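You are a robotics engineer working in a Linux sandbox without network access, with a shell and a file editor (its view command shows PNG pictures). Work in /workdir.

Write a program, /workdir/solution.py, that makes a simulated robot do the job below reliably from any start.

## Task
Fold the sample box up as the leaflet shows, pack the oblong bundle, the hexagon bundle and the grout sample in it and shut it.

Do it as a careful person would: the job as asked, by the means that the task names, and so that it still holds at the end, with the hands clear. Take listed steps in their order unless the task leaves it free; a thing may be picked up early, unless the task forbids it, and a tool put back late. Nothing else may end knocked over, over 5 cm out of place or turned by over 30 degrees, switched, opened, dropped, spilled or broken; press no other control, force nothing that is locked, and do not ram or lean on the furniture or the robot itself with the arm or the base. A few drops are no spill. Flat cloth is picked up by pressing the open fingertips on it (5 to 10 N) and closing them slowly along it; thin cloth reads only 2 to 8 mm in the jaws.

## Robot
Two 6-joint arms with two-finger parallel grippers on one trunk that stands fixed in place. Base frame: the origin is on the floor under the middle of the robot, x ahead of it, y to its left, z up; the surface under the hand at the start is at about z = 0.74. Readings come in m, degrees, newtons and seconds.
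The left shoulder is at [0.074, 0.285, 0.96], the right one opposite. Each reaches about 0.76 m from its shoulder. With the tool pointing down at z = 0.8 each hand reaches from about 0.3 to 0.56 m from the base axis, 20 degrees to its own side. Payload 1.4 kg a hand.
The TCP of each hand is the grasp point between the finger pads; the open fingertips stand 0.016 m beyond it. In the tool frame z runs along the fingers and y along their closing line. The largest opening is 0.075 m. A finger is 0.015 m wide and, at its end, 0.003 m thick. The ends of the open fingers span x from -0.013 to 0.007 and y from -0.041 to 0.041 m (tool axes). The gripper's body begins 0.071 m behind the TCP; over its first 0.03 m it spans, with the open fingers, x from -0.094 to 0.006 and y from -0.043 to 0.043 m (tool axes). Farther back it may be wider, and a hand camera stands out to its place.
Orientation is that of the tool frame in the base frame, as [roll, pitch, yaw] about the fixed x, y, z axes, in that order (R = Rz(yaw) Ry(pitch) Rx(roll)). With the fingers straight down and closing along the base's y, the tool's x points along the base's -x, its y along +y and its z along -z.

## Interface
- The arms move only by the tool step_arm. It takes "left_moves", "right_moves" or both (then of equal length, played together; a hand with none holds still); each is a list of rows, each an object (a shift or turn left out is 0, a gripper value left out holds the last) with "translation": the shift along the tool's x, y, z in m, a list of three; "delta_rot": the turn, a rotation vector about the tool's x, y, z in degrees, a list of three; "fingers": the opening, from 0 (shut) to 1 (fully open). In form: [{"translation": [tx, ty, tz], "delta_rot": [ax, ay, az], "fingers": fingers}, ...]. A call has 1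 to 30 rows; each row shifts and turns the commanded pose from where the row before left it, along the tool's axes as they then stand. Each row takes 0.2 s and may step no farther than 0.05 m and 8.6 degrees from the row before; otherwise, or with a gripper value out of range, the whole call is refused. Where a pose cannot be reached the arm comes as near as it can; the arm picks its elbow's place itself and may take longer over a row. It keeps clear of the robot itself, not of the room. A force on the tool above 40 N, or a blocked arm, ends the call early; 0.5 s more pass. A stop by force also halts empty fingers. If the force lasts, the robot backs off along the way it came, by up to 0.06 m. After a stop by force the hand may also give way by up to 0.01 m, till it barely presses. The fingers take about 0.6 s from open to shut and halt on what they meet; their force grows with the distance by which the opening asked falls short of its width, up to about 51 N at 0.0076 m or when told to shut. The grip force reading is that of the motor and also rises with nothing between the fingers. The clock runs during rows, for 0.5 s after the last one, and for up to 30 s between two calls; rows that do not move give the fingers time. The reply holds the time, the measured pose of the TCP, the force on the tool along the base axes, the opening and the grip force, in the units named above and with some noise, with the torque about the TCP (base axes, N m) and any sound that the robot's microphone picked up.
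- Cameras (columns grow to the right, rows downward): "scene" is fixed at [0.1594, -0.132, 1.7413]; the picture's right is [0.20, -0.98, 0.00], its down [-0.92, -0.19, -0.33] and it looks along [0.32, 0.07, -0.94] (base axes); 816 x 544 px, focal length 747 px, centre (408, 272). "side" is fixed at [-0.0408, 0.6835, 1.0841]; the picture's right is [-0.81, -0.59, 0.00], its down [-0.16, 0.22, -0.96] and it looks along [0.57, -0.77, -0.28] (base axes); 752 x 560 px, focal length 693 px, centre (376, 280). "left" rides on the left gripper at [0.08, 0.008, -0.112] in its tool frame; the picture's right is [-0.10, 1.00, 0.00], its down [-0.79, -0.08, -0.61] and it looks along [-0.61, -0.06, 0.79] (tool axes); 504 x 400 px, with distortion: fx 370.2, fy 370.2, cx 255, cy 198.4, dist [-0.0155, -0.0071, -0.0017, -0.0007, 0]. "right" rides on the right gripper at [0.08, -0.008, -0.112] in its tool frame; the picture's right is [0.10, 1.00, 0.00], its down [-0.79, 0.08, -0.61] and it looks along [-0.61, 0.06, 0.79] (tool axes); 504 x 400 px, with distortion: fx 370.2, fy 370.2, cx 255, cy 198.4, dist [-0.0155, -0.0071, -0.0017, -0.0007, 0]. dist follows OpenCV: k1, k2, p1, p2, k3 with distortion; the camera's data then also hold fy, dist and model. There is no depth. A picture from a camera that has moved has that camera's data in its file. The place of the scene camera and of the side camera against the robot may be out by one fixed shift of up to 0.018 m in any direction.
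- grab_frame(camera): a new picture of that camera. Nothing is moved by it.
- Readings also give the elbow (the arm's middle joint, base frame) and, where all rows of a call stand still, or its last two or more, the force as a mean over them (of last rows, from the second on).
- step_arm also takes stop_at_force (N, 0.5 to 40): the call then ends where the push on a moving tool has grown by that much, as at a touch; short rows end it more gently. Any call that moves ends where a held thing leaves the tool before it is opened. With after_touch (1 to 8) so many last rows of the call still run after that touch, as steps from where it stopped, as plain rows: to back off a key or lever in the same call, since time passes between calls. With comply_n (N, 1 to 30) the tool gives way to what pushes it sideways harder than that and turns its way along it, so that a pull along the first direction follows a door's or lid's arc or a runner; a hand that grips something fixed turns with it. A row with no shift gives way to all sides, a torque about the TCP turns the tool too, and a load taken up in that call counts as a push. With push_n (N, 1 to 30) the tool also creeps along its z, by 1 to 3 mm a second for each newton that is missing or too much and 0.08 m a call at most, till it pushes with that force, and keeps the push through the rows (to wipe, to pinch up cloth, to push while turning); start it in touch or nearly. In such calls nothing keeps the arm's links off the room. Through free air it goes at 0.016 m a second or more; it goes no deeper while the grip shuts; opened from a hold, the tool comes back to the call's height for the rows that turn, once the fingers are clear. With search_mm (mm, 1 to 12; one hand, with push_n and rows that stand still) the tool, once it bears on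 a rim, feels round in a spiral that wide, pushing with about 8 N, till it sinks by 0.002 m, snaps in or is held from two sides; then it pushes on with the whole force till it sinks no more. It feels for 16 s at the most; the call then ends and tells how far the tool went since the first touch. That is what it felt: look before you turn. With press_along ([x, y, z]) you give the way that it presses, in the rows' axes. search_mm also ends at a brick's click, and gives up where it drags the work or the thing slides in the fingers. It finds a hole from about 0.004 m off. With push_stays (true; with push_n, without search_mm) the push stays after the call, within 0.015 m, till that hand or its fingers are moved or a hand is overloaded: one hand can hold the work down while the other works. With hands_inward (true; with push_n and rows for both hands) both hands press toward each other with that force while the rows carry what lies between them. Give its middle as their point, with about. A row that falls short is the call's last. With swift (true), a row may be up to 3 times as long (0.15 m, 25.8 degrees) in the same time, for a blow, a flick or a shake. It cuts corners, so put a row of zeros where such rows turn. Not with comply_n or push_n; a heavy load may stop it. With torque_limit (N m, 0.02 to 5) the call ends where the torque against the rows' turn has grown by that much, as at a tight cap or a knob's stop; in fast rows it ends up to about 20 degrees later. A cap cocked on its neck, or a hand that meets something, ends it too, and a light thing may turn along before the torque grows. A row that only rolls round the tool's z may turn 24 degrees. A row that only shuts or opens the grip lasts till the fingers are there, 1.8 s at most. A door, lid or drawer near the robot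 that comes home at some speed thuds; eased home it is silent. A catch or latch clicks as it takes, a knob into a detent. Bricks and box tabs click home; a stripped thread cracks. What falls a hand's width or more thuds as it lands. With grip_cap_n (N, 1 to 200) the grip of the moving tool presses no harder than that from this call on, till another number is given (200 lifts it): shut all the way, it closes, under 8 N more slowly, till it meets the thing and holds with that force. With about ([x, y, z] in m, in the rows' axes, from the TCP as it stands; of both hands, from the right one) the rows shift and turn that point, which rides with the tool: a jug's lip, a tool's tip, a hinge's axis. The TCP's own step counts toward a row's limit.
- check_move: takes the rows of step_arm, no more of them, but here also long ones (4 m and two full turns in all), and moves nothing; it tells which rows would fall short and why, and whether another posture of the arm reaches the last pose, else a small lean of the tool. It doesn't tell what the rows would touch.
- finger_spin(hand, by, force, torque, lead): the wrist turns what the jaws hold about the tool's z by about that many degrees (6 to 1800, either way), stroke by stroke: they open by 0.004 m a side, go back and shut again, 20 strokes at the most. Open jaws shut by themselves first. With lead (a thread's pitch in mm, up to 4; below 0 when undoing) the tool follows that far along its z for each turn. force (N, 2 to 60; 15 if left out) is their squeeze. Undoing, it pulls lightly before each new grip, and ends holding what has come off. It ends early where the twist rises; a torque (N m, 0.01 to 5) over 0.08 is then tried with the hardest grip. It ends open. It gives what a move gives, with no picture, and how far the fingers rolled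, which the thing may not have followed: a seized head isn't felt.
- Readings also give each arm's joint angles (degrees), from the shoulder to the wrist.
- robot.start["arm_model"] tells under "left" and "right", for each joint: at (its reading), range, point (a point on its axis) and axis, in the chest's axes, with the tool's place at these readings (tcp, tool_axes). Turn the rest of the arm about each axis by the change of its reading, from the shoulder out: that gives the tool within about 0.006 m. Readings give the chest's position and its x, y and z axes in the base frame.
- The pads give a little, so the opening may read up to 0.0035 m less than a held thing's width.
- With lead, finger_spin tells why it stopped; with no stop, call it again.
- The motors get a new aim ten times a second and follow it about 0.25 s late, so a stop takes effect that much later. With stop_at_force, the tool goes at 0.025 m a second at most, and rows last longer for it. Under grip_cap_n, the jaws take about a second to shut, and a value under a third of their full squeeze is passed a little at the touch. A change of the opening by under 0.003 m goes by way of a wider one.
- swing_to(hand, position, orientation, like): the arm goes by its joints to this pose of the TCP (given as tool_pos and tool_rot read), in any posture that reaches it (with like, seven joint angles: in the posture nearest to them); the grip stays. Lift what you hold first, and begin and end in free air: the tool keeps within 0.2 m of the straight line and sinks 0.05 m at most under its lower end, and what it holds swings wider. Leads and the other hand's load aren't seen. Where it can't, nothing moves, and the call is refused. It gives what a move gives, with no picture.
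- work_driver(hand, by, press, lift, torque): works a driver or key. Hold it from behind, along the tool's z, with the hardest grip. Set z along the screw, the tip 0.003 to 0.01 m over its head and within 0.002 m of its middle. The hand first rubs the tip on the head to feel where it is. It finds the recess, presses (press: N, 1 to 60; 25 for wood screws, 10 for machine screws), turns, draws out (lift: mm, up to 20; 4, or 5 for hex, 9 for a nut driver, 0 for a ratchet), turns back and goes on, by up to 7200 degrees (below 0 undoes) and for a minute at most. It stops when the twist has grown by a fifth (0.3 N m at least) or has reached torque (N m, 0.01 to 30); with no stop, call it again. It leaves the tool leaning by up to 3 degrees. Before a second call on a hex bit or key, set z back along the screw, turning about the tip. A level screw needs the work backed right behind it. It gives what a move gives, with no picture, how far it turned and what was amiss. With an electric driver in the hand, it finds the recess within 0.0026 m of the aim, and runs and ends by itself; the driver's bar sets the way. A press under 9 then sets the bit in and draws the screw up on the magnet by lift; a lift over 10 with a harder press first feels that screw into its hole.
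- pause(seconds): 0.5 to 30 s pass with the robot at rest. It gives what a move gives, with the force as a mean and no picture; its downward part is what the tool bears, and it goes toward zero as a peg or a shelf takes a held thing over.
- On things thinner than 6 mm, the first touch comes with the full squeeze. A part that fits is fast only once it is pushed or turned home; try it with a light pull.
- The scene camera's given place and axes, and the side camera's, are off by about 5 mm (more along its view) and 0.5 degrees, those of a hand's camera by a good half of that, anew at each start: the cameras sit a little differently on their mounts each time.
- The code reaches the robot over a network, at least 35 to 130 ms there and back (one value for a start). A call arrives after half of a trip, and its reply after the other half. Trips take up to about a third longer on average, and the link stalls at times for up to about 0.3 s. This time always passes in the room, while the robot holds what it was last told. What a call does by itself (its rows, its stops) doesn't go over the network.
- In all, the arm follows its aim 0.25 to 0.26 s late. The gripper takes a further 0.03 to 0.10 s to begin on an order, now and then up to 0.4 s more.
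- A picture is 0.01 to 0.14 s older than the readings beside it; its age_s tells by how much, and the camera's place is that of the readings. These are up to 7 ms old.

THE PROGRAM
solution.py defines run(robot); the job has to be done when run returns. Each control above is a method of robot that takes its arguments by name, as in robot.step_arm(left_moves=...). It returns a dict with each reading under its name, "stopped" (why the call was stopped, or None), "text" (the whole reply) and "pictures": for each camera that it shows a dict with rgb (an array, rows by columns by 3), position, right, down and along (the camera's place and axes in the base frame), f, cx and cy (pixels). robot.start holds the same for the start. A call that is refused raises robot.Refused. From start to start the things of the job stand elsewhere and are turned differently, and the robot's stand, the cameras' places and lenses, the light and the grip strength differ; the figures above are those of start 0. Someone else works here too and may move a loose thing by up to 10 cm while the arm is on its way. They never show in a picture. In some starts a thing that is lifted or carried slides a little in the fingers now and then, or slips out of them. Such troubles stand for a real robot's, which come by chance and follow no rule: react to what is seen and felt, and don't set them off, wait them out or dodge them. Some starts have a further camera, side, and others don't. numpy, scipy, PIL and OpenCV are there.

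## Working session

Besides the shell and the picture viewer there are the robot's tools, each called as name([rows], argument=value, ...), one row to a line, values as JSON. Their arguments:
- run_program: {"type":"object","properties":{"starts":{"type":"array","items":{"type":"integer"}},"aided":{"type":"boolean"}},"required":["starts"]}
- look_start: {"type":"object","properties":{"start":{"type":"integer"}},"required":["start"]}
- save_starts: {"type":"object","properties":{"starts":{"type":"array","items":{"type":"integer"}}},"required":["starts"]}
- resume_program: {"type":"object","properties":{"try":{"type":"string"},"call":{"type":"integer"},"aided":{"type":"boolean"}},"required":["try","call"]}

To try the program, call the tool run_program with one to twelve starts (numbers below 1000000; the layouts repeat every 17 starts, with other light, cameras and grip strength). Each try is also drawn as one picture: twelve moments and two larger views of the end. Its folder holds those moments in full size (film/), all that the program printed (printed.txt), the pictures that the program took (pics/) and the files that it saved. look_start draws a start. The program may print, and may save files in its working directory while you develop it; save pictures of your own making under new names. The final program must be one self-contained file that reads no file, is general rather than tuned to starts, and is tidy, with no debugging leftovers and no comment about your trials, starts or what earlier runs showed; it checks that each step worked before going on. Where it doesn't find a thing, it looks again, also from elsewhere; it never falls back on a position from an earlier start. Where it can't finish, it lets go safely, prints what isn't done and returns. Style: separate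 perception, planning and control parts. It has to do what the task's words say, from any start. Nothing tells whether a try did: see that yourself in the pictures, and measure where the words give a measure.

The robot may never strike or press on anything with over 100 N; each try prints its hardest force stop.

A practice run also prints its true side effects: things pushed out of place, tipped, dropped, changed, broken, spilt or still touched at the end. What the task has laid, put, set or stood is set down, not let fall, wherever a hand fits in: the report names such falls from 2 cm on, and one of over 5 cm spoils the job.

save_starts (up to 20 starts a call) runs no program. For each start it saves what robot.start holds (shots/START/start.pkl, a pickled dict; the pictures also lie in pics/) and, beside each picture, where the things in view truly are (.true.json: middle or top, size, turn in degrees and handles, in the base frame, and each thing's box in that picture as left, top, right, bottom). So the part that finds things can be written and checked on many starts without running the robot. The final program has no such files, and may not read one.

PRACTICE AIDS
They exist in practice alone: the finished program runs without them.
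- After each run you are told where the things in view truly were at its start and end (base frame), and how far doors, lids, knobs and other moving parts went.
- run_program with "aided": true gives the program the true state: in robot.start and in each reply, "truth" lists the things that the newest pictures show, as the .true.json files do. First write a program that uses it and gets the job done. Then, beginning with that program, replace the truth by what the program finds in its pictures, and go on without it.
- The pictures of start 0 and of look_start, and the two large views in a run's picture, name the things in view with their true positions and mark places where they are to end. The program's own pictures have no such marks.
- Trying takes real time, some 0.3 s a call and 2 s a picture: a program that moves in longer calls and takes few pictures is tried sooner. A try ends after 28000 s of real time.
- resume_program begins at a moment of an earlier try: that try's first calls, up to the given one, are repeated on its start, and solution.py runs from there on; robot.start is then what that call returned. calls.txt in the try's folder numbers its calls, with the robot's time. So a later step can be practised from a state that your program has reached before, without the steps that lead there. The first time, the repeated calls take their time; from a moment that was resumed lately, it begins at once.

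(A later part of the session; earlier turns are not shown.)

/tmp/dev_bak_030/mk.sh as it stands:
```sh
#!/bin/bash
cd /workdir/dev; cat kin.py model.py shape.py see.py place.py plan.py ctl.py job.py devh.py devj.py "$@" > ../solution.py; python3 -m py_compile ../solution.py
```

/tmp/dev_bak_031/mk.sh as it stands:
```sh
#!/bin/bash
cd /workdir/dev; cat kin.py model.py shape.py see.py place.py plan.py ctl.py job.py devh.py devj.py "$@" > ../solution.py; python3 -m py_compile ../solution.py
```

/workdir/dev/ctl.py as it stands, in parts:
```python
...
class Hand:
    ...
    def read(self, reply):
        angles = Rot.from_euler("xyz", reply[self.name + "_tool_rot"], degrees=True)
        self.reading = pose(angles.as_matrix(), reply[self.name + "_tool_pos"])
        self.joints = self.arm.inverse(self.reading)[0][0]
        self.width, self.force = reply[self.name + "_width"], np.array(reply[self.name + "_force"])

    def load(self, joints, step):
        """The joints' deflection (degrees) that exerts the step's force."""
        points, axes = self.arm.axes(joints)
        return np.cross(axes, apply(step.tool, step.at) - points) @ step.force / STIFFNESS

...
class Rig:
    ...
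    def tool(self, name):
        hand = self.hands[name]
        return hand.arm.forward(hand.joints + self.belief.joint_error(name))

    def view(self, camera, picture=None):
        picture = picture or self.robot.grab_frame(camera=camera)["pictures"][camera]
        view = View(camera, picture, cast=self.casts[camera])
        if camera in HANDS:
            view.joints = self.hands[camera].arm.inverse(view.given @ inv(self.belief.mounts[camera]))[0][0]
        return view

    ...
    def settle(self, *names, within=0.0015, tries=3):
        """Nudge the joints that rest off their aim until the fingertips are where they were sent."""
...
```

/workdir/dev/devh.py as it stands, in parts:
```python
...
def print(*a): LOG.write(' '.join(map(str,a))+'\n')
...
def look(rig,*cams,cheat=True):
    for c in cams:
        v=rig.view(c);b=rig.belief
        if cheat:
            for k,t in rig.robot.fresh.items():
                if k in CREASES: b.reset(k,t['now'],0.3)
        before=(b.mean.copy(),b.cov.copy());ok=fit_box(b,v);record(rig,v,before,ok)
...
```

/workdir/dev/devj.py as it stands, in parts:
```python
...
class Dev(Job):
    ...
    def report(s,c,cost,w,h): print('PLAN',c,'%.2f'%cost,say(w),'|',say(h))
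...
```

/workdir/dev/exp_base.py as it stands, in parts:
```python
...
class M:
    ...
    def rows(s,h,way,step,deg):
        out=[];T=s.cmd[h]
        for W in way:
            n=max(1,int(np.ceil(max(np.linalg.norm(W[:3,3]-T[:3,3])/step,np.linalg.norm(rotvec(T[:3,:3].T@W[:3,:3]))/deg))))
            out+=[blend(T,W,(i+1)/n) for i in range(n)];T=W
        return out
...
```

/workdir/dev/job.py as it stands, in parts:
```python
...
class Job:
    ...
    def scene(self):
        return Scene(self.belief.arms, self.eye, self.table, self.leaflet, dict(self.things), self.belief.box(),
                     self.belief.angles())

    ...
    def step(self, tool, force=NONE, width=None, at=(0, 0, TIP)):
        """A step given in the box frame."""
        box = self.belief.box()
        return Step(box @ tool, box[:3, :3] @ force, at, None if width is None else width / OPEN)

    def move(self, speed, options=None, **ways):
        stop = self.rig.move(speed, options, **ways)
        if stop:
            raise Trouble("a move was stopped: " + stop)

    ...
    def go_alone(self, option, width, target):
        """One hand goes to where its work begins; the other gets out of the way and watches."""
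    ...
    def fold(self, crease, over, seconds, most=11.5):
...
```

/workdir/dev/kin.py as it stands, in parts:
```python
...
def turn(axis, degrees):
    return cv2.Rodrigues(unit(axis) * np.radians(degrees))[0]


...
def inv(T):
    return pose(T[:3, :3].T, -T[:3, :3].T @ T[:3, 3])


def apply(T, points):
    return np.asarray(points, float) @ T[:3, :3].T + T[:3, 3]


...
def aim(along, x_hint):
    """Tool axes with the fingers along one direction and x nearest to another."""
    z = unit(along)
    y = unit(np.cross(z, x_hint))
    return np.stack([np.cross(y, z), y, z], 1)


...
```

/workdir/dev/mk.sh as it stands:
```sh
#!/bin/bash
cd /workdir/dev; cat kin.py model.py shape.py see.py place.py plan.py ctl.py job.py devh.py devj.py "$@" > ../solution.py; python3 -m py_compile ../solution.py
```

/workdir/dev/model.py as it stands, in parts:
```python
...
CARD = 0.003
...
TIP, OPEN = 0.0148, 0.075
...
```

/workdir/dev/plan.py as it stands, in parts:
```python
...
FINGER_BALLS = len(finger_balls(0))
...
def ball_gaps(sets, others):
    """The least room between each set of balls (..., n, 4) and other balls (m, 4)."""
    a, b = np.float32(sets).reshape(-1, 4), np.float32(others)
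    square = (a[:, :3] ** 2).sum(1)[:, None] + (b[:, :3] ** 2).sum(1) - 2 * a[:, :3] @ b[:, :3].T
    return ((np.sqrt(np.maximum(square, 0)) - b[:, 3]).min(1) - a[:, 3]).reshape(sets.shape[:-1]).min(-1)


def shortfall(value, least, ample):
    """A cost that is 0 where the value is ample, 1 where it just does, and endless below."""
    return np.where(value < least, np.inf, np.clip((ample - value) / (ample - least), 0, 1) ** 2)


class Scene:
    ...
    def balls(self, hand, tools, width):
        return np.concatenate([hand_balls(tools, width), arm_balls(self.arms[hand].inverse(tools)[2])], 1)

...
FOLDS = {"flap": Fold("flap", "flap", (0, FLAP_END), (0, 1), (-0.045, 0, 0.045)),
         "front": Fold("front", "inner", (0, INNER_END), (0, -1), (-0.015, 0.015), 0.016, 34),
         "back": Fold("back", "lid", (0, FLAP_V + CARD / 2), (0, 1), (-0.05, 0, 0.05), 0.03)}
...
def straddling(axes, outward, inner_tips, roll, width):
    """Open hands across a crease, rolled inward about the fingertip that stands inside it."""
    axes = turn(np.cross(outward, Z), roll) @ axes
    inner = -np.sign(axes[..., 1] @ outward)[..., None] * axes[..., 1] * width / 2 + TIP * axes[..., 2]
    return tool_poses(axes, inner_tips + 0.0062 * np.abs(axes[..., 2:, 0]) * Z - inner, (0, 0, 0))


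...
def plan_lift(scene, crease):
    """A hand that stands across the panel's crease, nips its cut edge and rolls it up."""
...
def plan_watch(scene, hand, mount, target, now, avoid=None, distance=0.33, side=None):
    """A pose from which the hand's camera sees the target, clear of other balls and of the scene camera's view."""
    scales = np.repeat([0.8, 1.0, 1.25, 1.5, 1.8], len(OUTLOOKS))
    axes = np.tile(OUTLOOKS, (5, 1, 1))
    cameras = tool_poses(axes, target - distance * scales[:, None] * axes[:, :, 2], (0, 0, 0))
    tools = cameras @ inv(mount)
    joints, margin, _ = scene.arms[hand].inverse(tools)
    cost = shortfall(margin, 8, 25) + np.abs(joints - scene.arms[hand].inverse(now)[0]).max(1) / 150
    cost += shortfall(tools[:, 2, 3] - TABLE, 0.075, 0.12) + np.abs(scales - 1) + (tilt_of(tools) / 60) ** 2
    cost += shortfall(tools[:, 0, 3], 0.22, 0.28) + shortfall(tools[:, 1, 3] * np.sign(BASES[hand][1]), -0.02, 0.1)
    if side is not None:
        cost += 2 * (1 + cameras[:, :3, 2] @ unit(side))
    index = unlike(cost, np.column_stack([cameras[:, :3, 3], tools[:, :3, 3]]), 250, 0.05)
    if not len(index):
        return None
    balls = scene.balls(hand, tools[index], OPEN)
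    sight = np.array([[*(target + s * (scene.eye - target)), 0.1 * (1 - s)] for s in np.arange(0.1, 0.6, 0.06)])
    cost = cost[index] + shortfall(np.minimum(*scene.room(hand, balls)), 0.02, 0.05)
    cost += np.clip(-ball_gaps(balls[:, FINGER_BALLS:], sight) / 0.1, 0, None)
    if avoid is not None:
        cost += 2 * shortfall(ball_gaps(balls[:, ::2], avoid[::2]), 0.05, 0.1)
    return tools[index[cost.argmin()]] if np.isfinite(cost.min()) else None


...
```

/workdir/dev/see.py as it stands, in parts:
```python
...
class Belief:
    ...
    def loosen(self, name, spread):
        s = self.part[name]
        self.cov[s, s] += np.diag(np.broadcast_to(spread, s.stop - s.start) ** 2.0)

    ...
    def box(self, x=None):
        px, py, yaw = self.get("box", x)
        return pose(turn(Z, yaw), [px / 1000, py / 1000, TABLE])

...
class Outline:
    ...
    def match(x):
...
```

View /tmp/m.png

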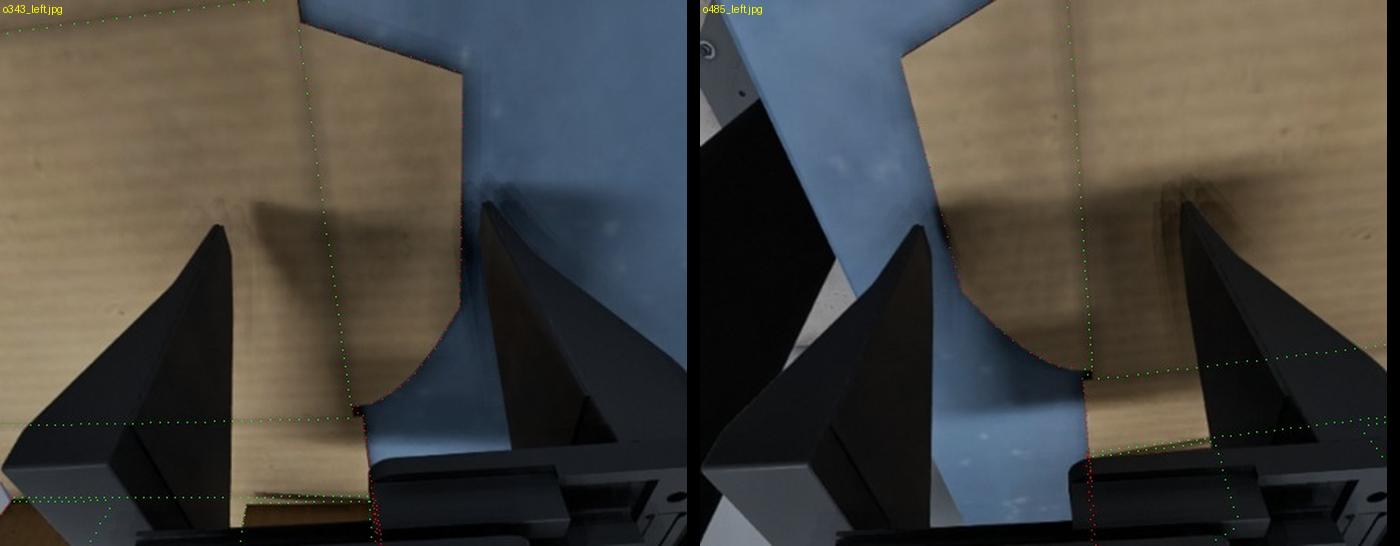

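```bash
cd /workdir/dev; for f in e4 e5 e6 e7; do echo "== $f"; head -c 1500 $f.py | cut -c1-220; done; grep -h -E "LOOK|PLAN lift" ../runs/03[13]_start*/log.txt | python3 -c "
import sys,re
cur=None;rows={}
short=lambda c:''.join(w[0] for w in c.split()) if ' ' in c else c
L=sys.stdin.read().split('\n')
for i,l in enumerate(L):
    m=re.match(r'PLAN lift (.*?) 0.00 (.) c=(\S+).*(tilt.*) \|',l)
    if m and i+4<len(L):
        g=lambda l:(re.search(r' '+short(m[1])+r'=(-?\d+)',l) or [0,0])[1]
        rows.setdefault((m[1],m[2],m[4]),[]).append(f'{g(L[i+3])}>{g(L[i+4])}')
for k,v in sorted(rows.items()): print(k,' '.join(v))
"
```

```text
== e4
def run(robot):
    rig=begin(robot);b=rig.belief
    # the right camera looks at the left gripper
    def lookat(eye,target,roll):
        M=b.mounts['right'];z=unit(np.array(target)-eye);best=None
        for r in range(0,360,10):
            C=pose(aim(z,X)@turn(Z,r)@turn(X,-12),eye);T=C@inv(M);m=rig.hands['right'].arm.inverse(T)[1][0]
            if apply(T,[0,0,0])[2]>0.8 and (best is None or m>best[0]): best=(m,T)
        print(best[0]);return best[1]
    P=np.array([0.36,0.06,0.82])
    for xh,f in ((-X,0),(-X,1),(Y,1),(turn(Z,-45)@-X,1)):
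        Lp=pose(aim(-Z,xh),P);tgt=P+[0,0,0.03]
        rig.move(left=Step(Lp,fingers=f),right=lookat(tgt+[0.0,-0.24,0.06],tgt,0));status(rig)
        look(rig,'right','side','left')
    # the table's height under single fingers, at several leans
    rig.move(left=pose(aim(-Z,-X),[0.33,0.25,0.92]),right=tipat(rig,[-0.05,-0.1,0.12],-Z,-X));look(rig,'right')
    for along,xh,f in ((-Z,-X,0),(lean(180,25),-X,0),(lean(0,15),-X,0),(lean(-90,25),-X,0),(lean(-90,25),-X,1),(lean(-90,45),-X,1),(lean(-90,10),-X,1)):
        R_=aim(along,xh);tip=np.array([0,-0.0375*f*np.sign(R_[2,1]),0.016])
        T=lambda z:tipat(rig,[-0.05,-0.11,z],along,xh,tip)
        rig.move(right=Step(T(0.03),fingers=f));look(rig,'right')
        rig.move(0.04,right=[T(0.005),Step(T(0.003),[0,0,-6],tip)]);look(rig,'right');status(rig,'touch','right')
        print('   lowest',1000*apply(inv(b.box())@rig.tool('right'),tip),b.get('right mount'))
        rig.move(right=T(0
== e5
def straddle(rig,H,o,rho,w,f=0.0,fingers=None,xs=1,dz=0.0,side=0.0,pitch=0.0):
    """inner fingertip at H (box frame); o = outward"""
    B=rig.belief.box();o=np.array(o,float);r=np.radians(rho)
    z=-Z*np.cos(r)+o*np.sin(r);c=o*np.cos(r)+Z*np.sin(r)
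    R=aim(z,xs*np.cross(c,z));s=np.sign(R[:,1]@c);R=R@turn(Y,pitch)
    at=np.array([0,-s*(w/2+(0.0023 if rho>0 else 0)),TIP]);P=np.array(H)+[0,0,dz]-o*(0.0023 if rho>0 else 0)
    return Step(B@pose(R,P-R@at),B[:3,:3]@(-f*Z+side*o),at,fingers)
def run(robot):
    rig=begin(robot);b=rig.belief
    for i,(u,vr,tl,xh) in enumerate([(-0.06,-0.1,0,-X),(-0.05,-0.06,15,turn(Z,50)@-X)]):
        rig.move(left=tipat(rig,[-0.02,0.2,0.12],lean(120,tl),-X),right=tipat(rig,[u,vr,0.12],lean(-120,tl),xh))
        for h in HANDS: rig.learn_friction(h)
        status(rig,'cal');look(rig,'left','right')
    H=[-0.0735,0.0,CARD];o=-X
    S=lambda rho,w,f=0,fingers=None,**k:straddle(rig,H,o,rho,w,f,fingers,xs=1,**k)
    w=0.075;r0=-1.5
    rig.move(right=S(r0,w,fingers=1,dz=0.06));look(rig,'right')
    rig.move(right=S(r0,w,dz=0.012));look(rig,'right');rig.settle('right');status(rig,'hover','right');close(rig,'right')
    rig.move(0.03,right=[S(r0,w,dz=-0.003)]);status(rig,'touch','right');close(rig,'right')
    rig.move(0.03,right=[S(r0,w,18)]);status(rig,'down','right');close(rig,'right')
    rig.move(0.03,right=[S(r0,w,18)]);status(rig,'down2','right');close(rig,'right')
    rig.move(0.03,dict(grip_cap_n=8),right=[S(r0,0.069,18,0)]*6);status(r
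== e6
def straddle(rig,H,o,rho,w,f=0.0,fingers=None,xs=1,dz=0.0,side=0.0,pitch=0.0,share=0.0):
    """inner fingertip at H (box frame); o = outward"""
    B=rig.belief.box();o=np.array(o,float);r=np.radians(rho)
    z=-Z*np.cos(r)+o*np.sin(r);c=o*np.cos(r)+Z*np.sin(r)
    R=aim(z,xs*np.cross(c,z));s=np.sign(R[:,1]@c);R=R@turn(Y,pitch)
    at=np.array([0,-s*w/2,TIP]);P=np.array(H)+[0,0,dz]
    return Step(B@pose(R,P-R@at),B[:3,:3]@(-f*Z+side*o),at*[1,1-2*share,1],fingers)
def ang(rig,h='right',c='near'):
    rig.view(h);return rig.robot.T[c]['now']
def relook(rig,h='right'):
    b=rig.belief;b.loosen('box',[8,8,2]);look(rig,h)
def run(robot):
    rig=begin(robot);b=rig.belief;Hr=rig.hands['right']
    for i,(u,vr,tl,xh) in enumerate([(-0.06,-0.1,0,-X),(-0.05,-0.06,15,turn(Z,50)@-X)]):
        rig.move(left=tipat(rig,[-0.02,0.2,0.12],lean(120,tl),-X),right=tipat(rig,[u,vr,0.12],lean(-120,tl),xh))
        for h in HANDS: rig.learn_friction(h)
        look(rig,'left','right')
    for r0,cap,press,yaw,share in((-3,8,20,0,.2),(-3,14,28,0,.2),(-3,4,14,0,.2),(-3,10,24,20,.2)):
        print('TRIAL',r0,cap,press,yaw)
        o=turn(Z,yaw)@-X;H=np.array([-0.1465,0,CARD])-0.075*o
        S=lambda rho,w,f=0,fingers=None,**k:straddle(rig,H,o,rho,w,f,fingers,xs=1,**k)
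        w=0.075
        rig.move(right=S(r0,w,fingers=1,dz=0.06));relook(rig)
        rig.move(right=S(r0,w,dz=0.012));look(rig,'right');rig.settle('right')
        rig.move(0.03,right=[S(r0,w,dz=-0.003),S(r0,w,press,share=share)])
== e7
def straddle(rig,H,o,rho,w,f=0.0,fingers=None,xs=1,dz=0.0,side=0.0,pitch=0.0,share=0.0):
    """inner fingertip at H (box frame); o = outward"""
    B=rig.belief.box();o=np.array(o,float);r=np.radians(rho)
    z=-Z*np.cos(r)+o*np.sin(r);c=o*np.cos(r)+Z*np.sin(r)
    R=aim(z,xs*np.cross(c,z));s=np.sign(R[:,1]@c);R=R@turn(Y,pitch)
    at=np.array([0,-s*w/2,TIP]);P=np.array(H)+[0,0,dz]
    return Step(B@pose(R,P-R@at),B[:3,:3]@(-f*Z+side*o),at*[1,1-2*share,1],fingers)
def ang(rig,h='right',c='near'):
    rig.view(h);return rig.robot.T[c]['now']
def relook(rig,h='right'):
    b=rig.belief;b.loosen('box',[8,8,2]);look(rig,h)
def run(robot):
    rig=begin(robot);b=rig.belief;Hr=rig.hands['right']
    for i,(u,vr,tl,xh) in enumerate([(-0.06,-0.1,0,-X),(-0.05,-0.06,15,turn(Z,50)@-X)]):
        rig.move(left=tipat(rig,[-0.02,0.2,0.12],lean(120,tl),-X),right=tipat(rig,[u,vr,0.12],lean(-120,tl),xh))
        for h in HANDS: rig.learn_friction(h)
        look(rig,'left','right')
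    o=-X;H=np.array([-0.1465,0,CARD])-0.075*o;r0=-3;press=28
    S=lambda rho,w,f=0,fingers=None,**k:straddle(rig,H,o,rho,w,f,fingers,xs=1,**k)
    w=0.075;G=lambda:(rig.robot.r['right_finger_force'],Hr.width)
    rig.move(right=S(r0,w,fingers=1,dz=0.06));relook(rig)
    rig.move(right=S(r0,w,dz=0.012));look(rig,'right');rig.settle('right')
    rig.move(0.03,right=[S(r0,w,dz=-0.003),S(r0,w,press,share=.2)]);status(rig,'down','right');close(rig,'right')
    rig.move(0.03,dict(grip_cap_n=16),right=[S(r0,0.069,press,
('far', 'l', 'tilt=8 az=67 x=90') 0>5 5>20 0>4 4>18 0>16 0>19 0>19 0>16 0>18 0>20
('far wing', 'l', 'tilt=14 az=-78 x=89') 0>0 0>0 0>0 0>4 4>4 4>4 4>5 0>0 0>0 0>10 10>25
('far wing', 'l', 'tilt=8 az=-67 x=90') 0>0 0>0 0>0 0>0 0>0 0>0 0>0 0>0 0>0 0>0
('flap', 'l', 'tilt=3 az=90 x=180') 0>22 0>12 12>28 0>14 14>29 0>18 0>16
('front', 'r', 'tilt=21 az=-172 x=179') 0>0 0>0 0>0
('front', 'r', 'tilt=8 az=-157 x=180') 0>0 0>0 0>0
('near', 'l', 'tilt=3 az=-180 x=90') 0>13 0>13 13>25 0>7 7>25 0>6 6>21 0>17 0>3 3>3 3>3 3>3 0>8 8>8 8>8 8>8 0>0 0>0 0>0
('near wing', 'l', 'tilt=14 az=-102 x=91') 0>0 0>0 0>0 0>0 0>0
('near wing', 'l', 'tilt=28 az=-96 x=92') 0>3 3>25
('near wing', 'l', 'tilt=3 az=-180 x=90') 0>8 8>25 0>8 8>25 0>3 3>24
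```

```bash
cd /workdir/dev; python3 - <<'E'
def sub(f,a,b,n=1):
    s=open(f).read();assert a in s,(f,a);open(f,'w').write(s.replace(a,b,n))
sub('plan.py','shortfall(ball_gaps(balls[:, ::2], avoid[::2]), 0.05, 0.1)','shortfall(ball_gaps(balls[:, FINGER_BALLS - 8:], avoid[::2]), 0.1, 0.18)')
E
cat > e18.py <<'E'
BASE=dict(pitch=-7,cap=12,press=23,spread=.2,r0=-3,gap=.004,speed=.1,asked=.048,keep=0.0,inward=0)
V=[[{},dict(pitch=0),dict(pitch=7),dict(pitch=14),dict(pitch=-14),dict(cap=7),dict(cap=18,press=30),dict(spread=.4)],
   [{},dict(cap=7),dict(cap=18,press=30),dict(spread=.4),dict(r0=-6),dict(speed=.02),dict(pitch=7),dict(press=30)],
   [{},dict(pitch=0),dict(pitch=7),dict(press=30),dict(spread=0),dict(inward=4),dict(inward=-4),dict(gap=.008)],
   [{},dict(pitch=7),dict(speed=.02),dict(r0=-6),dict(inward=4),dict(inward=-4),dict(cap=7),dict(spread=0)]]
def run(robot):
    j=Dev(robot);k=int(os.getcwd().split('start')[-1])//17;c='far wing';fold=FOLDS[c];hand='left';H=j.rig.hands[hand]
    option=plan_lift(j.scene(),c);j.report('lift',0,option,None);j.go_alone(option,OPEN,fold.edge)
    for v in V[k]:
        p={**BASE,**v};level=aim(-Z,Y)@turn(Y,-p['pitch']);level=level if np.sign(-level[1,2])==np.sign(p['pitch']) else aim(-Z,Y)@turn(Y,p['pitch'])
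        tip=fold.edge+(p['gap']-OPEN)*fold.outward+.224*Y+CARD*Z
        inner=np.array([0,-np.sign(level[:,1]@fold.outward)*OPEN/2,TIP])
        def stand(roll,width,press=0.0,up=0.0,asked=None,spread=0.0):
            return j.step(straddling(level,fold.outward,tip+up*Z,roll,width),-press*Z-p['inward']*fold.outward*(press>0),asked,inner*[1,width/OPEN*(1-2*spread),1])
        def st():
            j.rig.view(hand);T=inv(j.belief.box())@j.rig.tool(hand);s=np.sign(T[0,1]);I=lambda v:'%.0f,%.1f'%(1000*v[0],1000*v[2])
            return f"[{I(apply(T,[0,-s*H.width/2,TIP]))} {I(apply(T,[0,s*H.width/2,TIP]))} w{1000*H.width:.1f} g{j.spy.r['left_finger_force']:.0f} F{H.force[2]:.0f} A{j.spy.T[c]['now']:.0f}]"
        r0,P=p['r0'],p['press'];out=[]
        j.rig.move(.12,left=stand(r0,OPEN,up=.05,asked=OPEN));j.look(hand)
        j.rig.move(.12,left=stand(r0,OPEN,up=.012));j.look(hand);j.rig.move(.12,left=stand(r0,OPEN,up=.012));j.rig.settle(hand)
        j.rig.move(.03,left=[stand(r0,OPEN,up=-.003),stand(r0,OPEN,P,spread=p['spread'])]);out.append(st())
        j.rig.move(.03,{'grip_cap_n':p['cap']},left=[stand(r0,.069,P,asked=p['asked'],spread=p['spread'])]*6);out.append(st())
        for roll in (2,7):
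            j.rig.move(p['speed'],left=stand(roll,.069,P));out.append(st())
        print('TRIAL',v,*out)
        j.rig.move(.1,{'grip_cap_n':200},left=[stand(0,.069,10,asked=OPEN),stand(0,OPEN),stand(0,OPEN,up=.05)]);j.belief.loosen('box',[4,4,1])
E
./mk.sh e18.py; cat /tmp/map1.log | head -3; python3 -c "
import pickle;print({k[0] for k in pickle.load(open('/tmp/map1.pkl','rb'))})"
```

```text
{'front', 'near front ear', 'near wing', 'far back ear', 'lid', 'back', 'far wing', 'far', 'flap', 'shut', 'near', 'roll', 'near back ear', 'far front ear'}
```

run_program(starts=[0,17,34,51], aided=true)

```text
start 0: the program ran to its end; ended at 137 s after 122 calls; force stops 0; side effects: none; picture: runs/034_start0/film.png
truly, at the start (base frame, m): sample box middle [0.415, -0.011, 0.741], turned 27.0 degrees; oblong bundle middle [0.444, -0.365, 0.75], turned -12.0 degrees; sample box inside top [0.415, -0.009, 0.743], turned 27.0 degrees; hexagon bundle middle [0.358, -0.232, 0.75], turned 76.0 degrees; grout sample middle [0.57, -0.247, 0.755], turned -47.0 degrees; sample box left back ear middle [0.263, 0.033, 0.741], turned to 0.0 degrees (shut 90.0, open 0.0); sample box back wall middle [0.368, 0.085, 0.741], turned to -0.0 degrees (shut 90.0, open 0.0); sample box left lid wing middle [0.225, 0.132, 0.741], turned to 0.0 degrees (shut 90.0, open 0.0); sample box left side middle [0.311, -0.063, 0.741], turned to 0.0 degrees (shut 90.0, open 0.0); sample box lid middle [0.322, 0.177, 0.741], turned to -0.0 degrees (shut 90.0, open 0.0); sample box left front ear middle [0.359, -0.159, 0.741], turned to -0.0 degrees (shut 90.0, open 0.0); sample box right back ear middle [0.472, 0.137, 0.741], turned to 0.0 degrees (shut 90.0, open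 0.0); sample box lid flap middle [0.278, 0.264, 0.741], turned to 0.0 degrees (shut 90.0, open 0.0); sample box right lid wing middle [0.416, 0.227, 0.741], turned to 0.0 degrees (shut 90.0, open 0.0); sample box front wall middle [0.463, -0.107, 0.741], turned to -0.0 degrees (shut 90.0, open 0.0); sample box right side middle [0.52, 0.042, 0.741], turned to 0.0 degrees (shut 90.0, open 0.0)
truly, at the end (base frame, m): sample box middle [0.425, -0.006, 0.742], turned 25.0 degrees; oblong bundle middle [0.444, -0.365, 0.75], turned -12.0 degrees; sample box inside top [0.424, -0.005, 0.743], turned 25.0 degrees; hexagon bundle middle [0.358, -0.232, 0.75], turned 76.0 degrees; grout sample middle [0.57, -0.247, 0.755], turned -47.0 degrees; sample box right lid wing middle [0.431, 0.232, 0.742], turned to 2.3 degrees (shut 90.0, open 0.0); sample box lid middle [0.336, 0.183, 0.741], turned to 0.1 degrees (shut 90.0, open 0.0); sample box right back ear middle [0.485, 0.14, 0.742], turned to 0.0 degrees (shut 90.0, open 0.0); sample box lid flap middle [0.294, 0.271, 0.742], turned to 0.3 degrees (shut 90.0, open 0.0); sample box back wall middle [0.379, 0.091, 0.742], turned to -0.1 degrees (shut 90.0, open 0.0); sample box left lid wing middle [0.238, 0.141, 0.742], turned to 0.2 degrees (shut 90.0, open 0.0); sample box right side middle [0.531, 0.044, 0.742], turned to 0.1 degrees (shut 90.0, open 0.0); sample box front wall middle [0.471, -0.103, 0.741], turned to 0.0 degrees (shut 90.0, open 0.0); sample box left back ear middle [0.274, 0.04, 0.742], turned to -0.0 degrees (shut 90.0, open 0.0); sample box wall top middle [0.483, -0.129, 0.741], turned to 0.0 degrees (shut 90.0, open 0.0); sample box right front ear middle [0.577, -0.053, 0.742], turned to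 0.0 degrees (shut 90.0, open 0.0)
truly, parts that move: sample box left back ear turns from 90 (shut) to 0 (open) degrees: 0 at the start, 0 to 0 on the way, -0 at the end; sample box back wall turns from 90 (shut) to 0 (open) degrees: -0 at the start, -0.1 to -0 on the way, -0.1 at the end; sample box left lid wing turns from 90 (shut) to 0 (open) degrees: 0 at the start, 0 to 0.2 on the way, 0.2 at the end; sample box left side turns from 90 (shut) to 0 (open) degrees: 0 at the start, 0 to 0 on the way, 0 at the end; sample box lid turns from 90 (shut) to 0 (open) degrees: -0 at the start, -0 to 0.1 on the way, 0.1 at the end; sample box left front ear turns from 90 (shut) to 0 (open) degrees: -0 at the start, -0 to -0 on the way, -0 at the end; sample box right back ear turns from 90 (shut) to 0 (open) degrees: 0 at the start, 0 to 0 on the way, 0 at the end; sample box lid flap turns from 90 (shut) to 0 (open) degrees: 0 at the start, 0 to 0.3 on the way, 0.3 at the end

start 17: the program ran to its end; ended at 157 s after 134 calls; force stops 0; side effects: none; picture: runs/034_start17/film.png
truly, at the start (base frame, m): sample box middle [0.415, -0.011, 0.741], turned 27.0 degrees; oblong bundle middle [0.444, -0.365, 0.75], turned -12.0 degrees; sample box inside top [0.415, -0.009, 0.743], turned 27.0 degrees; hexagon bundle middle [0.358, -0.232, 0.75], turned 76.0 degrees; grout sample middle [0.57, -0.247, 0.755], turned -47.0 degrees; sample box left back ear middle [0.263, 0.033, 0.741], turned to 0.0 degrees (shut 90.0, open 0.0); sample box left front ear middle [0.359, -0.159, 0.741], turned to -0.0 degrees (shut 90.0, open 0.0); sample box left lid wing middle [0.225, 0.132, 0.741], turned to 0.0 degrees (shut 90.0, open 0.0); sample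 box back wall middle [0.368, 0.085, 0.741], turned to -0.0 degrees (shut 90.0, open 0.0); sample box left side middle [0.311, -0.063, 0.741], turned to 0.0 degrees (shut 90.0, open 0.0); sample box lid middle [0.322, 0.177, 0.741], turned to -0.0 degrees (shut 90.0, open 0.0); sample box inner wall middle [0.489, -0.158, 0.741], turned to -0.0 degrees (shut 90.0, open 0.0); sample box lid flap middle [0.278, 0.264, 0.741], turned to 0.0 degrees (shut 90.0, open 0.0); sample box wall top middle [0.476, -0.132, 0.741], turned to -0.0 degrees (shut 90.0, open 0.0); sample box right back ear middle [0.472, 0.137, 0.741], turned to 0.0 degrees (shut 90.0, open 0.0); sample box right lid wing middle [0.416, 0.227, 0.741], turned to 0.0 degrees (shut 90.0, open 0.0)
truly, at the end (base frame, m): sample box middle [0.429, -0.004, 0.742], turned 25.0 degrees; oblong bundle middle [0.444, -0.365, 0.75], turned -12.0 degrees; sample box inside top [0.429, -0.002, 0.743], turned 25.0 degrees; hexagon bundle middle [0.358, -0.232, 0.75], turned 76.0 degrees; grout sample middle [0.57, -0.247, 0.755], turned -47.0 degrees; sample box right lid wing middle [0.437, 0.234, 0.742], turned to 0.9 degrees (shut 90.0, open 0.0); sample box lid middle [0.342, 0.187, 0.741], turned to 0.1 degrees (shut 90.0, open 0.0); sample box right back ear middle [0.491, 0.142, 0.742], turned to 0.0 degrees (shut 90.0, open 0.0); sample box lid flap middle [0.301, 0.275, 0.742], turned to 0.3 degrees (shut 90.0, open 0.0); sample box back wall middle [0.384, 0.094, 0.742], turned to -0.1 degrees (shut 90.0, open 0.0); sample box left lid wing middle [0.243, 0.145, 0.742], turned to 0.2 degrees (shut 90.0, open 0.0); sample box right side middle [0.536, 0.046, 0.742], turned to 0.1 degrees (shut 90.0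, open 0.0); sample box front wall middle [0.474, -0.101, 0.742], turned to 0.0 degrees (shut 90.0, open 0.0); sample box left back ear middle [0.278, 0.044, 0.742], turned to -0.0 degrees (shut 90.0, open 0.0); sample box wall top middle [0.486, -0.127, 0.742], turned to -0.0 degrees (shut 90.0, open 0.0); sample box right front ear middle [0.581, -0.052, 0.742], turned to 0.0 degrees (shut 90.0, open 0.0)
truly, parts that move: sample box left back ear turns from 90 (shut) to 0 (open) degrees: 0 at the start, 0 to 0 on the way, -0 at the end; sample box left front ear turns from 90 (shut) to 0 (open) degrees: -0 at the start, -0 to -0 on the way, -0 at the end; sample box left lid wing turns from 90 (shut) to 0 (open) degrees: 0 at the start, 0 to 0.2 on the way, 0.2 at the end; sample box back wall turns from 90 (shut) to 0 (open) degrees: -0 at the start, -0.1 to -0 on the way, -0.1 at the end; sample box left side turns from 90 (shut) to 0 (open) degrees: 0 at the start, 0 to 0 on the way, 0 at the end; sample box lid turns from 90 (shut) to 0 (open) degrees: -0 at the start, -0 to 0.1 on the way, 0.1 at the end; sample box inner wall turns from 90 (shut) to 0 (open) degrees: -0 at the start, -0 to -0 on the way, -0 at the end; sample box lid flap turns from 90 (shut) to 0 (open) degrees: 0 at the start, 0 to 0.3 on the way, 0.3 at the end

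start 34: the program ran to its end; ended at 148 s after 127 calls; force stops 0; side effects: none; picture: runs/034_start34/film.png
truly, at the start (base frame, m): sample box middle [0.415, -0.011, 0.741], turned 27.0 degrees; oblong bundle middle [0.444, -0.365, 0.75], turned -12.0 degrees; sample box inside top [0.415, -0.009, 0.743], turned 27.0 degrees; hexagon bundle middle [0.358, -0.232, 0.75], turned 76.0 degrees; grout sample middle [0.57, -0.247, 0.755], turned -47.0 degrees; sample box left back ear middle [0.263, 0.033, 0.741], turned to 0.0 degrees (shut 90.0, open 0.0); sample box left side middle [0.311, -0.063, 0.741], turned to 0.0 degrees (shut 90.0, open 0.0); sample box back wall middle [0.368, 0.085, 0.741], turned to -0.0 degrees (shut 90.0, open 0.0); sample box left lid wing middle [0.225, 0.132, 0.741], turned to 0.0 degrees (shut 90.0, open 0.0); sample box lid middle [0.322, 0.177, 0.741], turned to -0.0 degrees (shut 90.0, open 0.0); sample box left front ear middle [0.359, -0.159, 0.741], turned to -0.0 degrees (shut 90.0, open 0.0); sample box front wall middle [0.463, -0.107, 0.741], turned to -0.0 degrees (shut 90.0, open 0.0); sample box right back ear middle [0.472, 0.137, 0.741], turned to 0.0 degrees (shut 90.0, open 0.0); sample box right side middle [0.52, 0.042, 0.741], turned to 0.0 degrees (shut 90.0, open 0.0); sample box wall top middle [0.476, -0.132, 0.741], turned to -0.0 degrees (shut 90.0, open 0.0); sample box lid flap middle [0.278, 0.264, 0.741], turned to 0.0 degrees (shut 90.0, open 0.0)
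truly, at the end (base frame, m): sample box middle [0.428, -0.005, 0.742], turned 24.0 degrees; oblong bundle middle [0.444, -0.365, 0.75], turned -12.0 degrees; sample box inside top [0.428, -0.003, 0.743], turned 24.0 degrees; hexagon bundle middle [0.358, -0.232, 0.75], turned 76.0 degrees; grout sample middle [0.57, -0.247, 0.755], turned -47.0 degrees; sample box right lid wing middle [0.438, 0.233, 0.742], turned to 2.7 degrees (shut 90.0, open 0.0); sample box lid middle [0.342, 0.186, 0.741], turned to 0.1 degrees (shut 90.0, open 0.0); sample box right back ear middle [0.491, 0.141, 0.742], turned to 0.0 degrees (shut 90.0, open 0.0); sample box lid flap middle [0.302, 0.275, 0.742], turned to 0.3 degrees (shut 90.0, open 0.0); sample box back wall middle [0.384, 0.093, 0.742], turned to -0.1 degrees (shut 90.0, open 0.0); sample box left lid wing middle [0.243, 0.145, 0.742], turned to 0.0 degrees (shut 90.0, open 0.0); sample box right side middle [0.535, 0.044, 0.742], turned to 0.1 degrees (shut 90.0, open 0.0); sample box front wall middle [0.473, -0.102, 0.741], turned to 0.0 degrees (shut 90.0, open 0.0); sample box wall top middle [0.484, -0.129, 0.742], turned to 0.0 degrees (shut 90.0, open 0.0); sample box inner wall middle [0.496, -0.155, 0.742], turned to -0.0 degrees (shut 90.0, open 0.0); sample box left back ear middle [0.278, 0.044, 0.742], turned to -0.0 degrees (shut 90.0, open 0.0)
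truly, parts that move: sample box left back ear turns from 90 (shut) to 0 (open) degrees: 0 at the start, 0 to 0 on the way, -0 at the end; sample box left side turns from 90 (shut) to 0 (open) degrees: 0 at the start, 0 to 0 on the way, 0 at the end; sample box back wall turns from 90 (shut) to 0 (open) degrees: -0 at the start, -0.1 to -0 on the way, -0.1 at the end; sample box left lid wing turns from 90 (shut) to 0 (open) degrees: 0 at the start, 0 to 0 on the way, 0 at the end; sample box lid turns from 90 (shut) to 0 (open) degrees: -0 at the start, -0 to 0.1 on the way, 0.1 at the end; sample box left front ear turns from 90 (shut) to 0 (open) degrees: -0 at the start, -0 to -0 on the way, -0 at the end; sample box front wall turns from 90 (shut) to 0 (open) degrees: -0 at the start, -0 to -0 on the way, 0 at the end; sample box right back ear turns from 90 (shut) to 0 (open) degrees: 0 at the start, 0 to 0 on the way, 0 at the end

start 51: the program ran to its end; ended at 139 s after 121 calls; force stops 0; side effects: none; picture: runs/034_start51/film.png
truly, at the start (base frame, m): sample box middle [0.415, -0.011, 0.741], turned 27.0 degrees; oblong bundle middle [0.444, -0.365, 0.75], turned -12.0 degrees; sample box inside top [0.415, -0.009, 0.743], turned 27.0 degrees; hexagon bundle middle [0.358, -0.232, 0.75], turned 76.0 degrees; grout sample middle [0.57, -0.247, 0.755], turned -47.0 degrees; sample box left back ear middle [0.263, 0.033, 0.741], turned to 0.0 degrees (shut 90.0, open 0.0); sample box back wall middle [0.368, 0.085, 0.741], turned to -0.0 degrees (shut 90.0, open 0.0); sample box left lid wing middle [0.225, 0.132, 0.741], turned to 0.0 degrees (shut 90.0, open 0.0); sample box left side middle [0.311, -0.063, 0.741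], turned to 0.0 degrees (shut 90.0, open 0.0); sample box lid middle [0.322, 0.177, 0.741], turned to -0.0 degrees (shut 90.0, open 0.0); sample box left front ear middle [0.359, -0.159, 0.741], turned to -0.0 degrees (shut 90.0, open 0.0); sample box inner wall middle [0.489, -0.158, 0.741], turned to -0.0 degrees (shut 90.0, open 0.0); sample box right back ear middle [0.472, 0.137, 0.741], turned to 0.0 degrees (shut 90.0, open 0.0); sample box wall top middle [0.476, -0.132, 0.741], turned to -0.0 degrees (shut 90.0, open 0.0); sample box lid flap middle [0.278, 0.264, 0.741], turned to 0.0 degrees (shut 90.0, open 0.0); sample box front wall middle [0.463, -0.107, 0.741], turned to -0.0 degrees (shut 90.0, open 0.0)
truly, at the end (base frame, m): sample box middle [0.425, -0.006, 0.742], turned 25.0 degrees; oblong bundle middle [0.444, -0.365, 0.75], turned -12.0 degrees; sample box inside top [0.424, -0.004, 0.743], turned 25.0 degrees; hexagon bundle middle [0.358, -0.232, 0.75], turned 76.0 degrees; grout sample middle [0.57, -0.247, 0.755], turned -47.0 degrees; sample box right lid wing middle [0.433, 0.232, 0.742], turned to 1.7 degrees (shut 90.0, open 0.0); sample box lid middle [0.337, 0.184, 0.741], turned to 0.1 degrees (shut 90.0, open 0.0); sample box right back ear middle [0.486, 0.14, 0.742], turned to 0.0 degrees (shut 90.0, open 0.0); sample box lid flap middle [0.296, 0.273, 0.742], turned to 0.3 degrees (shut 90.0, open 0.0); sample box back wall middle [0.38, 0.092, 0.742], turned to -0.1 degrees (shut 90.0, open 0.0); sample box left lid wing middle [0.239, 0.143, 0.742], turned to 0.0 degrees (shut 90.0, open 0.0); sample box right side middle [0.531, 0.043, 0.742], turned to 0.1 degrees (shut 90.0, open 0.0); sample box front wall middle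 [0.469, -0.103, 0.742], turned to 0.0 degrees (shut 90.0, open 0.0); sample box wall top middle [0.481, -0.13, 0.742], turned to 0.0 degrees (shut 90.0, open 0.0); sample box left back ear middle [0.274, 0.042, 0.742], turned to -0.0 degrees (shut 90.0, open 0.0); sample box right front ear middle [0.576, -0.055, 0.742], turned to 0.0 degrees (shut 90.0, open 0.0)
truly, parts that move: sample box left back ear turns from 90 (shut) to 0 (open) degrees: 0 at the start, 0 to 0 on the way, -0 at the end; sample box back wall turns from 90 (shut) to 0 (open) degrees: -0 at the start, -0.1 to -0 on the way, -0.1 at the end; sample box left lid wing turns from 90 (shut) to 0 (open) degrees: 0 at the start, 0 to 0 on the way, 0 at the end; sample box left side turns from 90 (shut) to 0 (open) degrees: 0 at the start, 0 to 0 on the way, 0 at the end; sample box lid turns from 90 (shut) to 0 (open) degrees: -0 at the start, -0 to 0.1 on the way, 0.1 at the end; sample box left front ear turns from 90 (shut) to 0 (open) degrees: -0 at the start, -0 to -0 on the way, -0 at the end; sample box inner wall turns from 90 (shut) to 0 (open) degrees: -0 at the start, -0 to -0 on the way, -0 at the end; sample box right back ear turns from 90 (shut) to 0 (open) degrees: 0 at the start, 0 to 0 on the way, 0 at the end
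```

```bash
cd /workdir/runs; for s in 0 17 34 51; do echo == $s; grep -E "TRIAL|>>|TROUBLE" 034_start$s/log.txt | cut -c1-220; done
```

```text
== 0
TRIAL {} [61,-0.5 135,-3.2 w74.5 g0 F19 A0] [64,-1.3 132,-3.2 w67.5 g13 F19 A0] [64,-0.6 131,2.5 w67.7 g12 F20 A6] [65,-0.2 114,5.3 w48.9 g0 F17 A0]
TRIAL {'pitch': 0} [60,-0.3 134,-3.7 w74.6 g0 F18 A0] [62,-1.3 130,-3.7 w67.6 g8 F19 A0] [62,-0.7 130,2.2 w67.4 g8 F20 A7] [62,-0.1 128,8.1 w66.6 g12 F20 A15]
TRIAL {'pitch': 7} [60,1.0 134,-2.4 w74.0 g0 F20 A0] [64,0.1 130,-2.2 w66.6 g13 F19 A0] [64,0.9 130,4.1 w66.6 g12 F20 A8] [63,1.5 128,9.7 w65.9 g9 F19 A15]
TRIAL {'pitch': 14} [59,1.4 134,-1.6 w74.8 g0 F17 A0] [61,1.0 130,-1.3 w69.6 g11 F20 A1] [60,1.8 130,4.5 w69.6 g10 F19 A8] [58,2.1 127,10.2 w68.9 g8 F19 A15]
TRIAL {'pitch': -14} [61,0.5 135,-2.0 w74.6 g0 F19 A1] [63,0.0 133,-1.8 w69.9 g12 F19 A1] [63,0.5 132,3.5 w69.7 g11 F21 A7] [62,0.7 130,9.5 w69.1 g9 F21 A16]
TRIAL {'cap': 7} [60,1.1 135,-2.2 w74.7 g0 F19 A1] [64,-0.2 131,-2.3 w67.0 g5 F18 A1] [65,0.1 130,3.7 w65.5 g4 F19 A8] [66,0.5 117,6.8 w51.6 g0 F19 A3]
TRIAL {'cap': 18, 'press': 30} [60,-0.6 135,-3.4 w74.6 g0 F25 A3] [61,-1.0 130,-3.2 w68.9 g15 F26 A3] [61,-0.7 130,2.6 w68.6 g15 F25 A10] [61,-0.3 128,8.1 w67.8 g15 F27 A17]
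TRIAL {'spread': 0.4} [60,1.5 134,-2.3 w74.5 g0 F20 A2] [64,0.6 130,-1.9 w66.9 g12 F19 A2] [64,0.9 131,4.3 w66.7 g10 F19 A10] [63,1.3 129,9.6 w66.2 g8 F20 A17]
== 17
TRIAL {} [60,0.3 134,-2.7 w74.9 g0 F17 A0] [64,-0.4 130,-2.5 w66.6 g9 F18 A0] [64,0.1 130,3.0 w66.4 g8 F20 A7] [65,0.6 114,6.2 w49.2 g0 F19 A1]
TRIAL {'cap': 7} [60,0.1 135,-2.7 w74.4 g0 F20 A1] [63,-0.3 133,-2.5 w70.1 g4 F19 A1] [64,0.4 131,3.5 w67.5 g8 F18 A6] [65,0.7 115,6.2 w50.7 g0 F19 A1]
TRIAL {'cap': 18, 'press': 30} [61,-0.6 135,-3.7 w74.1 g0 F24 A1] [63,-1.2 132,-3.6 w69.2 g15 F26 A0] [63,-0.7 131,2.4 w68.5 g15 F28 A7] [63,-0.3 113,4.9 w49.9 g0 F26 A1]
TRIAL {'spread': 0.4} [61,0.5 135,-2.7 w74.7 g0 F17 A1] [64,-0.1 131,-2.6 w67.2 g12 F20 A1] [64,0.7 131,3.3 w66.9 g11 F20 A8] [66,0.8 120,7.2 w54.7 g0 F20 A0]
TRIAL {'r0': -6} [64,3.0 138,-2.8 w74.2 g0 F19 A0] [77,-0.3 133,-2.8 w56.0 g8 F18 A0] [77,0.7 127,4.6 w49.6 g0 F19 A1] [77,0.9 125,8.6 w48.2 g0 F17 A1]
TRIAL {'speed': 0.02} [62,0.5 137,-2.2 w74.7 g0 F20 A1] [64,0.1 132,-2.1 w67.3 g13 F21 A1] [64,0.6 131,3.5 w66.8 g11 F20 A8] [65,0.8 116,6.6 w50.7 g0 F22 A1]
TRIAL {'pitch': 7} [61,1.1 135,-1.8 w74.2 g0 F18 A1] [62,0.7 130,-1.4 w68.3 g9 F19 A1] [62,1.1 130,4.3 w68.4 g8 F21 A7] [63,1.8 112,7.2 w49.8 g0 F20 A0]
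TRIAL {'press': 30} [61,-0.2 135,-3.2 w74.4 g0 F25 A0] [61,-0.8 131,-3.3 w69.8 g14 F26 A0] [61,-0.4 131,2.2 w69.4 g13 F26 A7] [61,0.0 115,5.7 w53.7 g0 F25 A1]
== 34
TRIAL {} [60,0.9 134,-2.6 w74.5 g0 F18 A0] [63,-0.3 130,-2.3 w66.9 g12 F19 A0] [63,0.4 130,3.5 w66.8 g11 F20 A7] [64,0.8 115,6.8 w51.8 g0 F18 A0]
TRIAL {'pitch': 0} [59,1.2 133,-2.2 w74.2 g0 F18 A0] [61,0.4 130,-2.3 w69.2 g13 F20 A1] [61,0.8 130,3.9 w69.0 g12 F20 A8] [60,1.0 128,8.8 w68.2 g9 F20 A15]
TRIAL {'pitch': 7} [60,1.7 135,-1.3 w74.5 g0 F19 A0] [62,1.2 131,-1.2 w69.3 g9 F20 A0] [62,1.8 130,5.1 w69.0 g7 F20 A7] [61,2.2 128,10.7 w68.1 g12 F20 A15]
TRIAL {'press': 30} [61,-0.4 135,-3.4 w74.4 g0 F24 A1] [63,-0.7 133,-2.9 w70.0 g11 F25 A1] [62,-0.5 132,2.7 w69.4 g9 F27 A8] [62,-0.3 130,8.1 w68.7 g14 F26 A16]
TRIAL {'spread': 0} [61,0.7 135,-2.2 w74.1 g0 F18 A1] [63,0.2 132,-2.1 w69.2 g12 F19 A1] [63,0.8 131,3.7 w68.8 g9 F20 A8] [63,1.1 111,6.1 w48.1 g0 F19 A2]
TRIAL {'inward': 4} [58,0.8 132,-2.6 w74.8 g0 F18 A2] [61,0.3 131,-2.4 w69.7 g9 F19 A2] [61,0.5 130,3.1 w69.1 g7 F19 A9] [59,0.4 127,7.9 w68.7 g12 F20 A17]
TRIAL {'inward': -4} [63,1.3 137,-1.3 w74.1 g0 F20 A2] [66,0.9 134,-1.1 w68.2 g11 F19 A2] [66,1.5 133,5.0 w67.9 g10 F19 A10] [65,1.8 132,10.7 w68.0 g8 F21 A16]
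TRIAL {'gap': 0.008} [65,1.2 139,-1.9 w74.8 g0 F20 A2] [67,0.6 132,-1.8 w64.8 g8 F21 A2] [67,1.0 132,3.5 w64.4 g8 F20 A9] [67,1.3 130,9.1 w63.8 g13 F20 A16]
== 51
TRIAL {} [59,2.0 133,-1.6 w74.6 g0 F18 A0] [64,0.5 131,-1.4 w67.3 g9 F20 A0] [63,1.3 131,4.3 w67.2 g8 F20 A6] [64,1.3 114,6.8 w49.5 g0 F19 A0]
TRIAL {'pitch': 7} [61,1.7 135,-1.5 w74.0 g0 F17 A0] [62,1.3 130,-1.1 w68.5 g13 F18 A1] [62,1.8 130,5.2 w68.1 g12 F20 A8] [61,2.1 128,10.7 w67.7 g9 F20 A15]
TRIAL {'speed': 0.02} [61,1.5 135,-1.5 w74.2 g0 F19 A0] [62,1.1 132,-1.3 w69.9 g14 F20 A0] [62,1.3 131,4.4 w69.4 g12 F21 A7] [62,1.6 130,9.7 w68.9 g10 F18 A14]
TRIAL {'r0': -6} [62,4.1 136,-2.1 w74.5 g0 F20 A0] [75,0.5 133,-2.1 w58.4 g7 F19 A1] [75,1.2 124,4.1 w48.8 g0 F20 A2] [75,1.5 123,8.3 w48.8 g0 F20 A2]
TRIAL {'inward': 4} [56,1.8 130,-2.2 w74.4 g0 F21 A2] [59,0.4 129,-2.3 w70.6 g8 F19 A2] [59,0.8 129,3.3 w70.1 g14 F21 A9] [58,1.1 127,8.5 w69.3 g12 F20 A16]
TRIAL {'inward': -4} [63,1.5 137,-1.3 w73.6 g0 F19 A1] [66,1.2 134,-0.9 w68.0 g10 F19 A1] [66,1.8 134,5.6 w67.9 g8 F20 A8] [66,1.7 132,10.9 w66.7 g13 F20 A16]
TRIAL {'cap': 7} [61,1.2 135,-2.1 w74.7 g0 F18 A1] [65,0.5 131,-1.7 w66.0 g6 F19 A2] [65,1.3 131,4.2 w65.7 g5 F20 A8] [65,1.4 130,9.5 w65.4 g3 F20 A15]
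TRIAL {'spread': 0} [61,1.2 135,-1.8 w74.5 g0 F17 A2] [62,0.9 132,-1.5 w69.3 g12 F20 A2] [62,1.2 131,3.9 w69.4 g10 F18 A8] [62,1.3 130,9.2 w68.8 g7 F22 A16]
```

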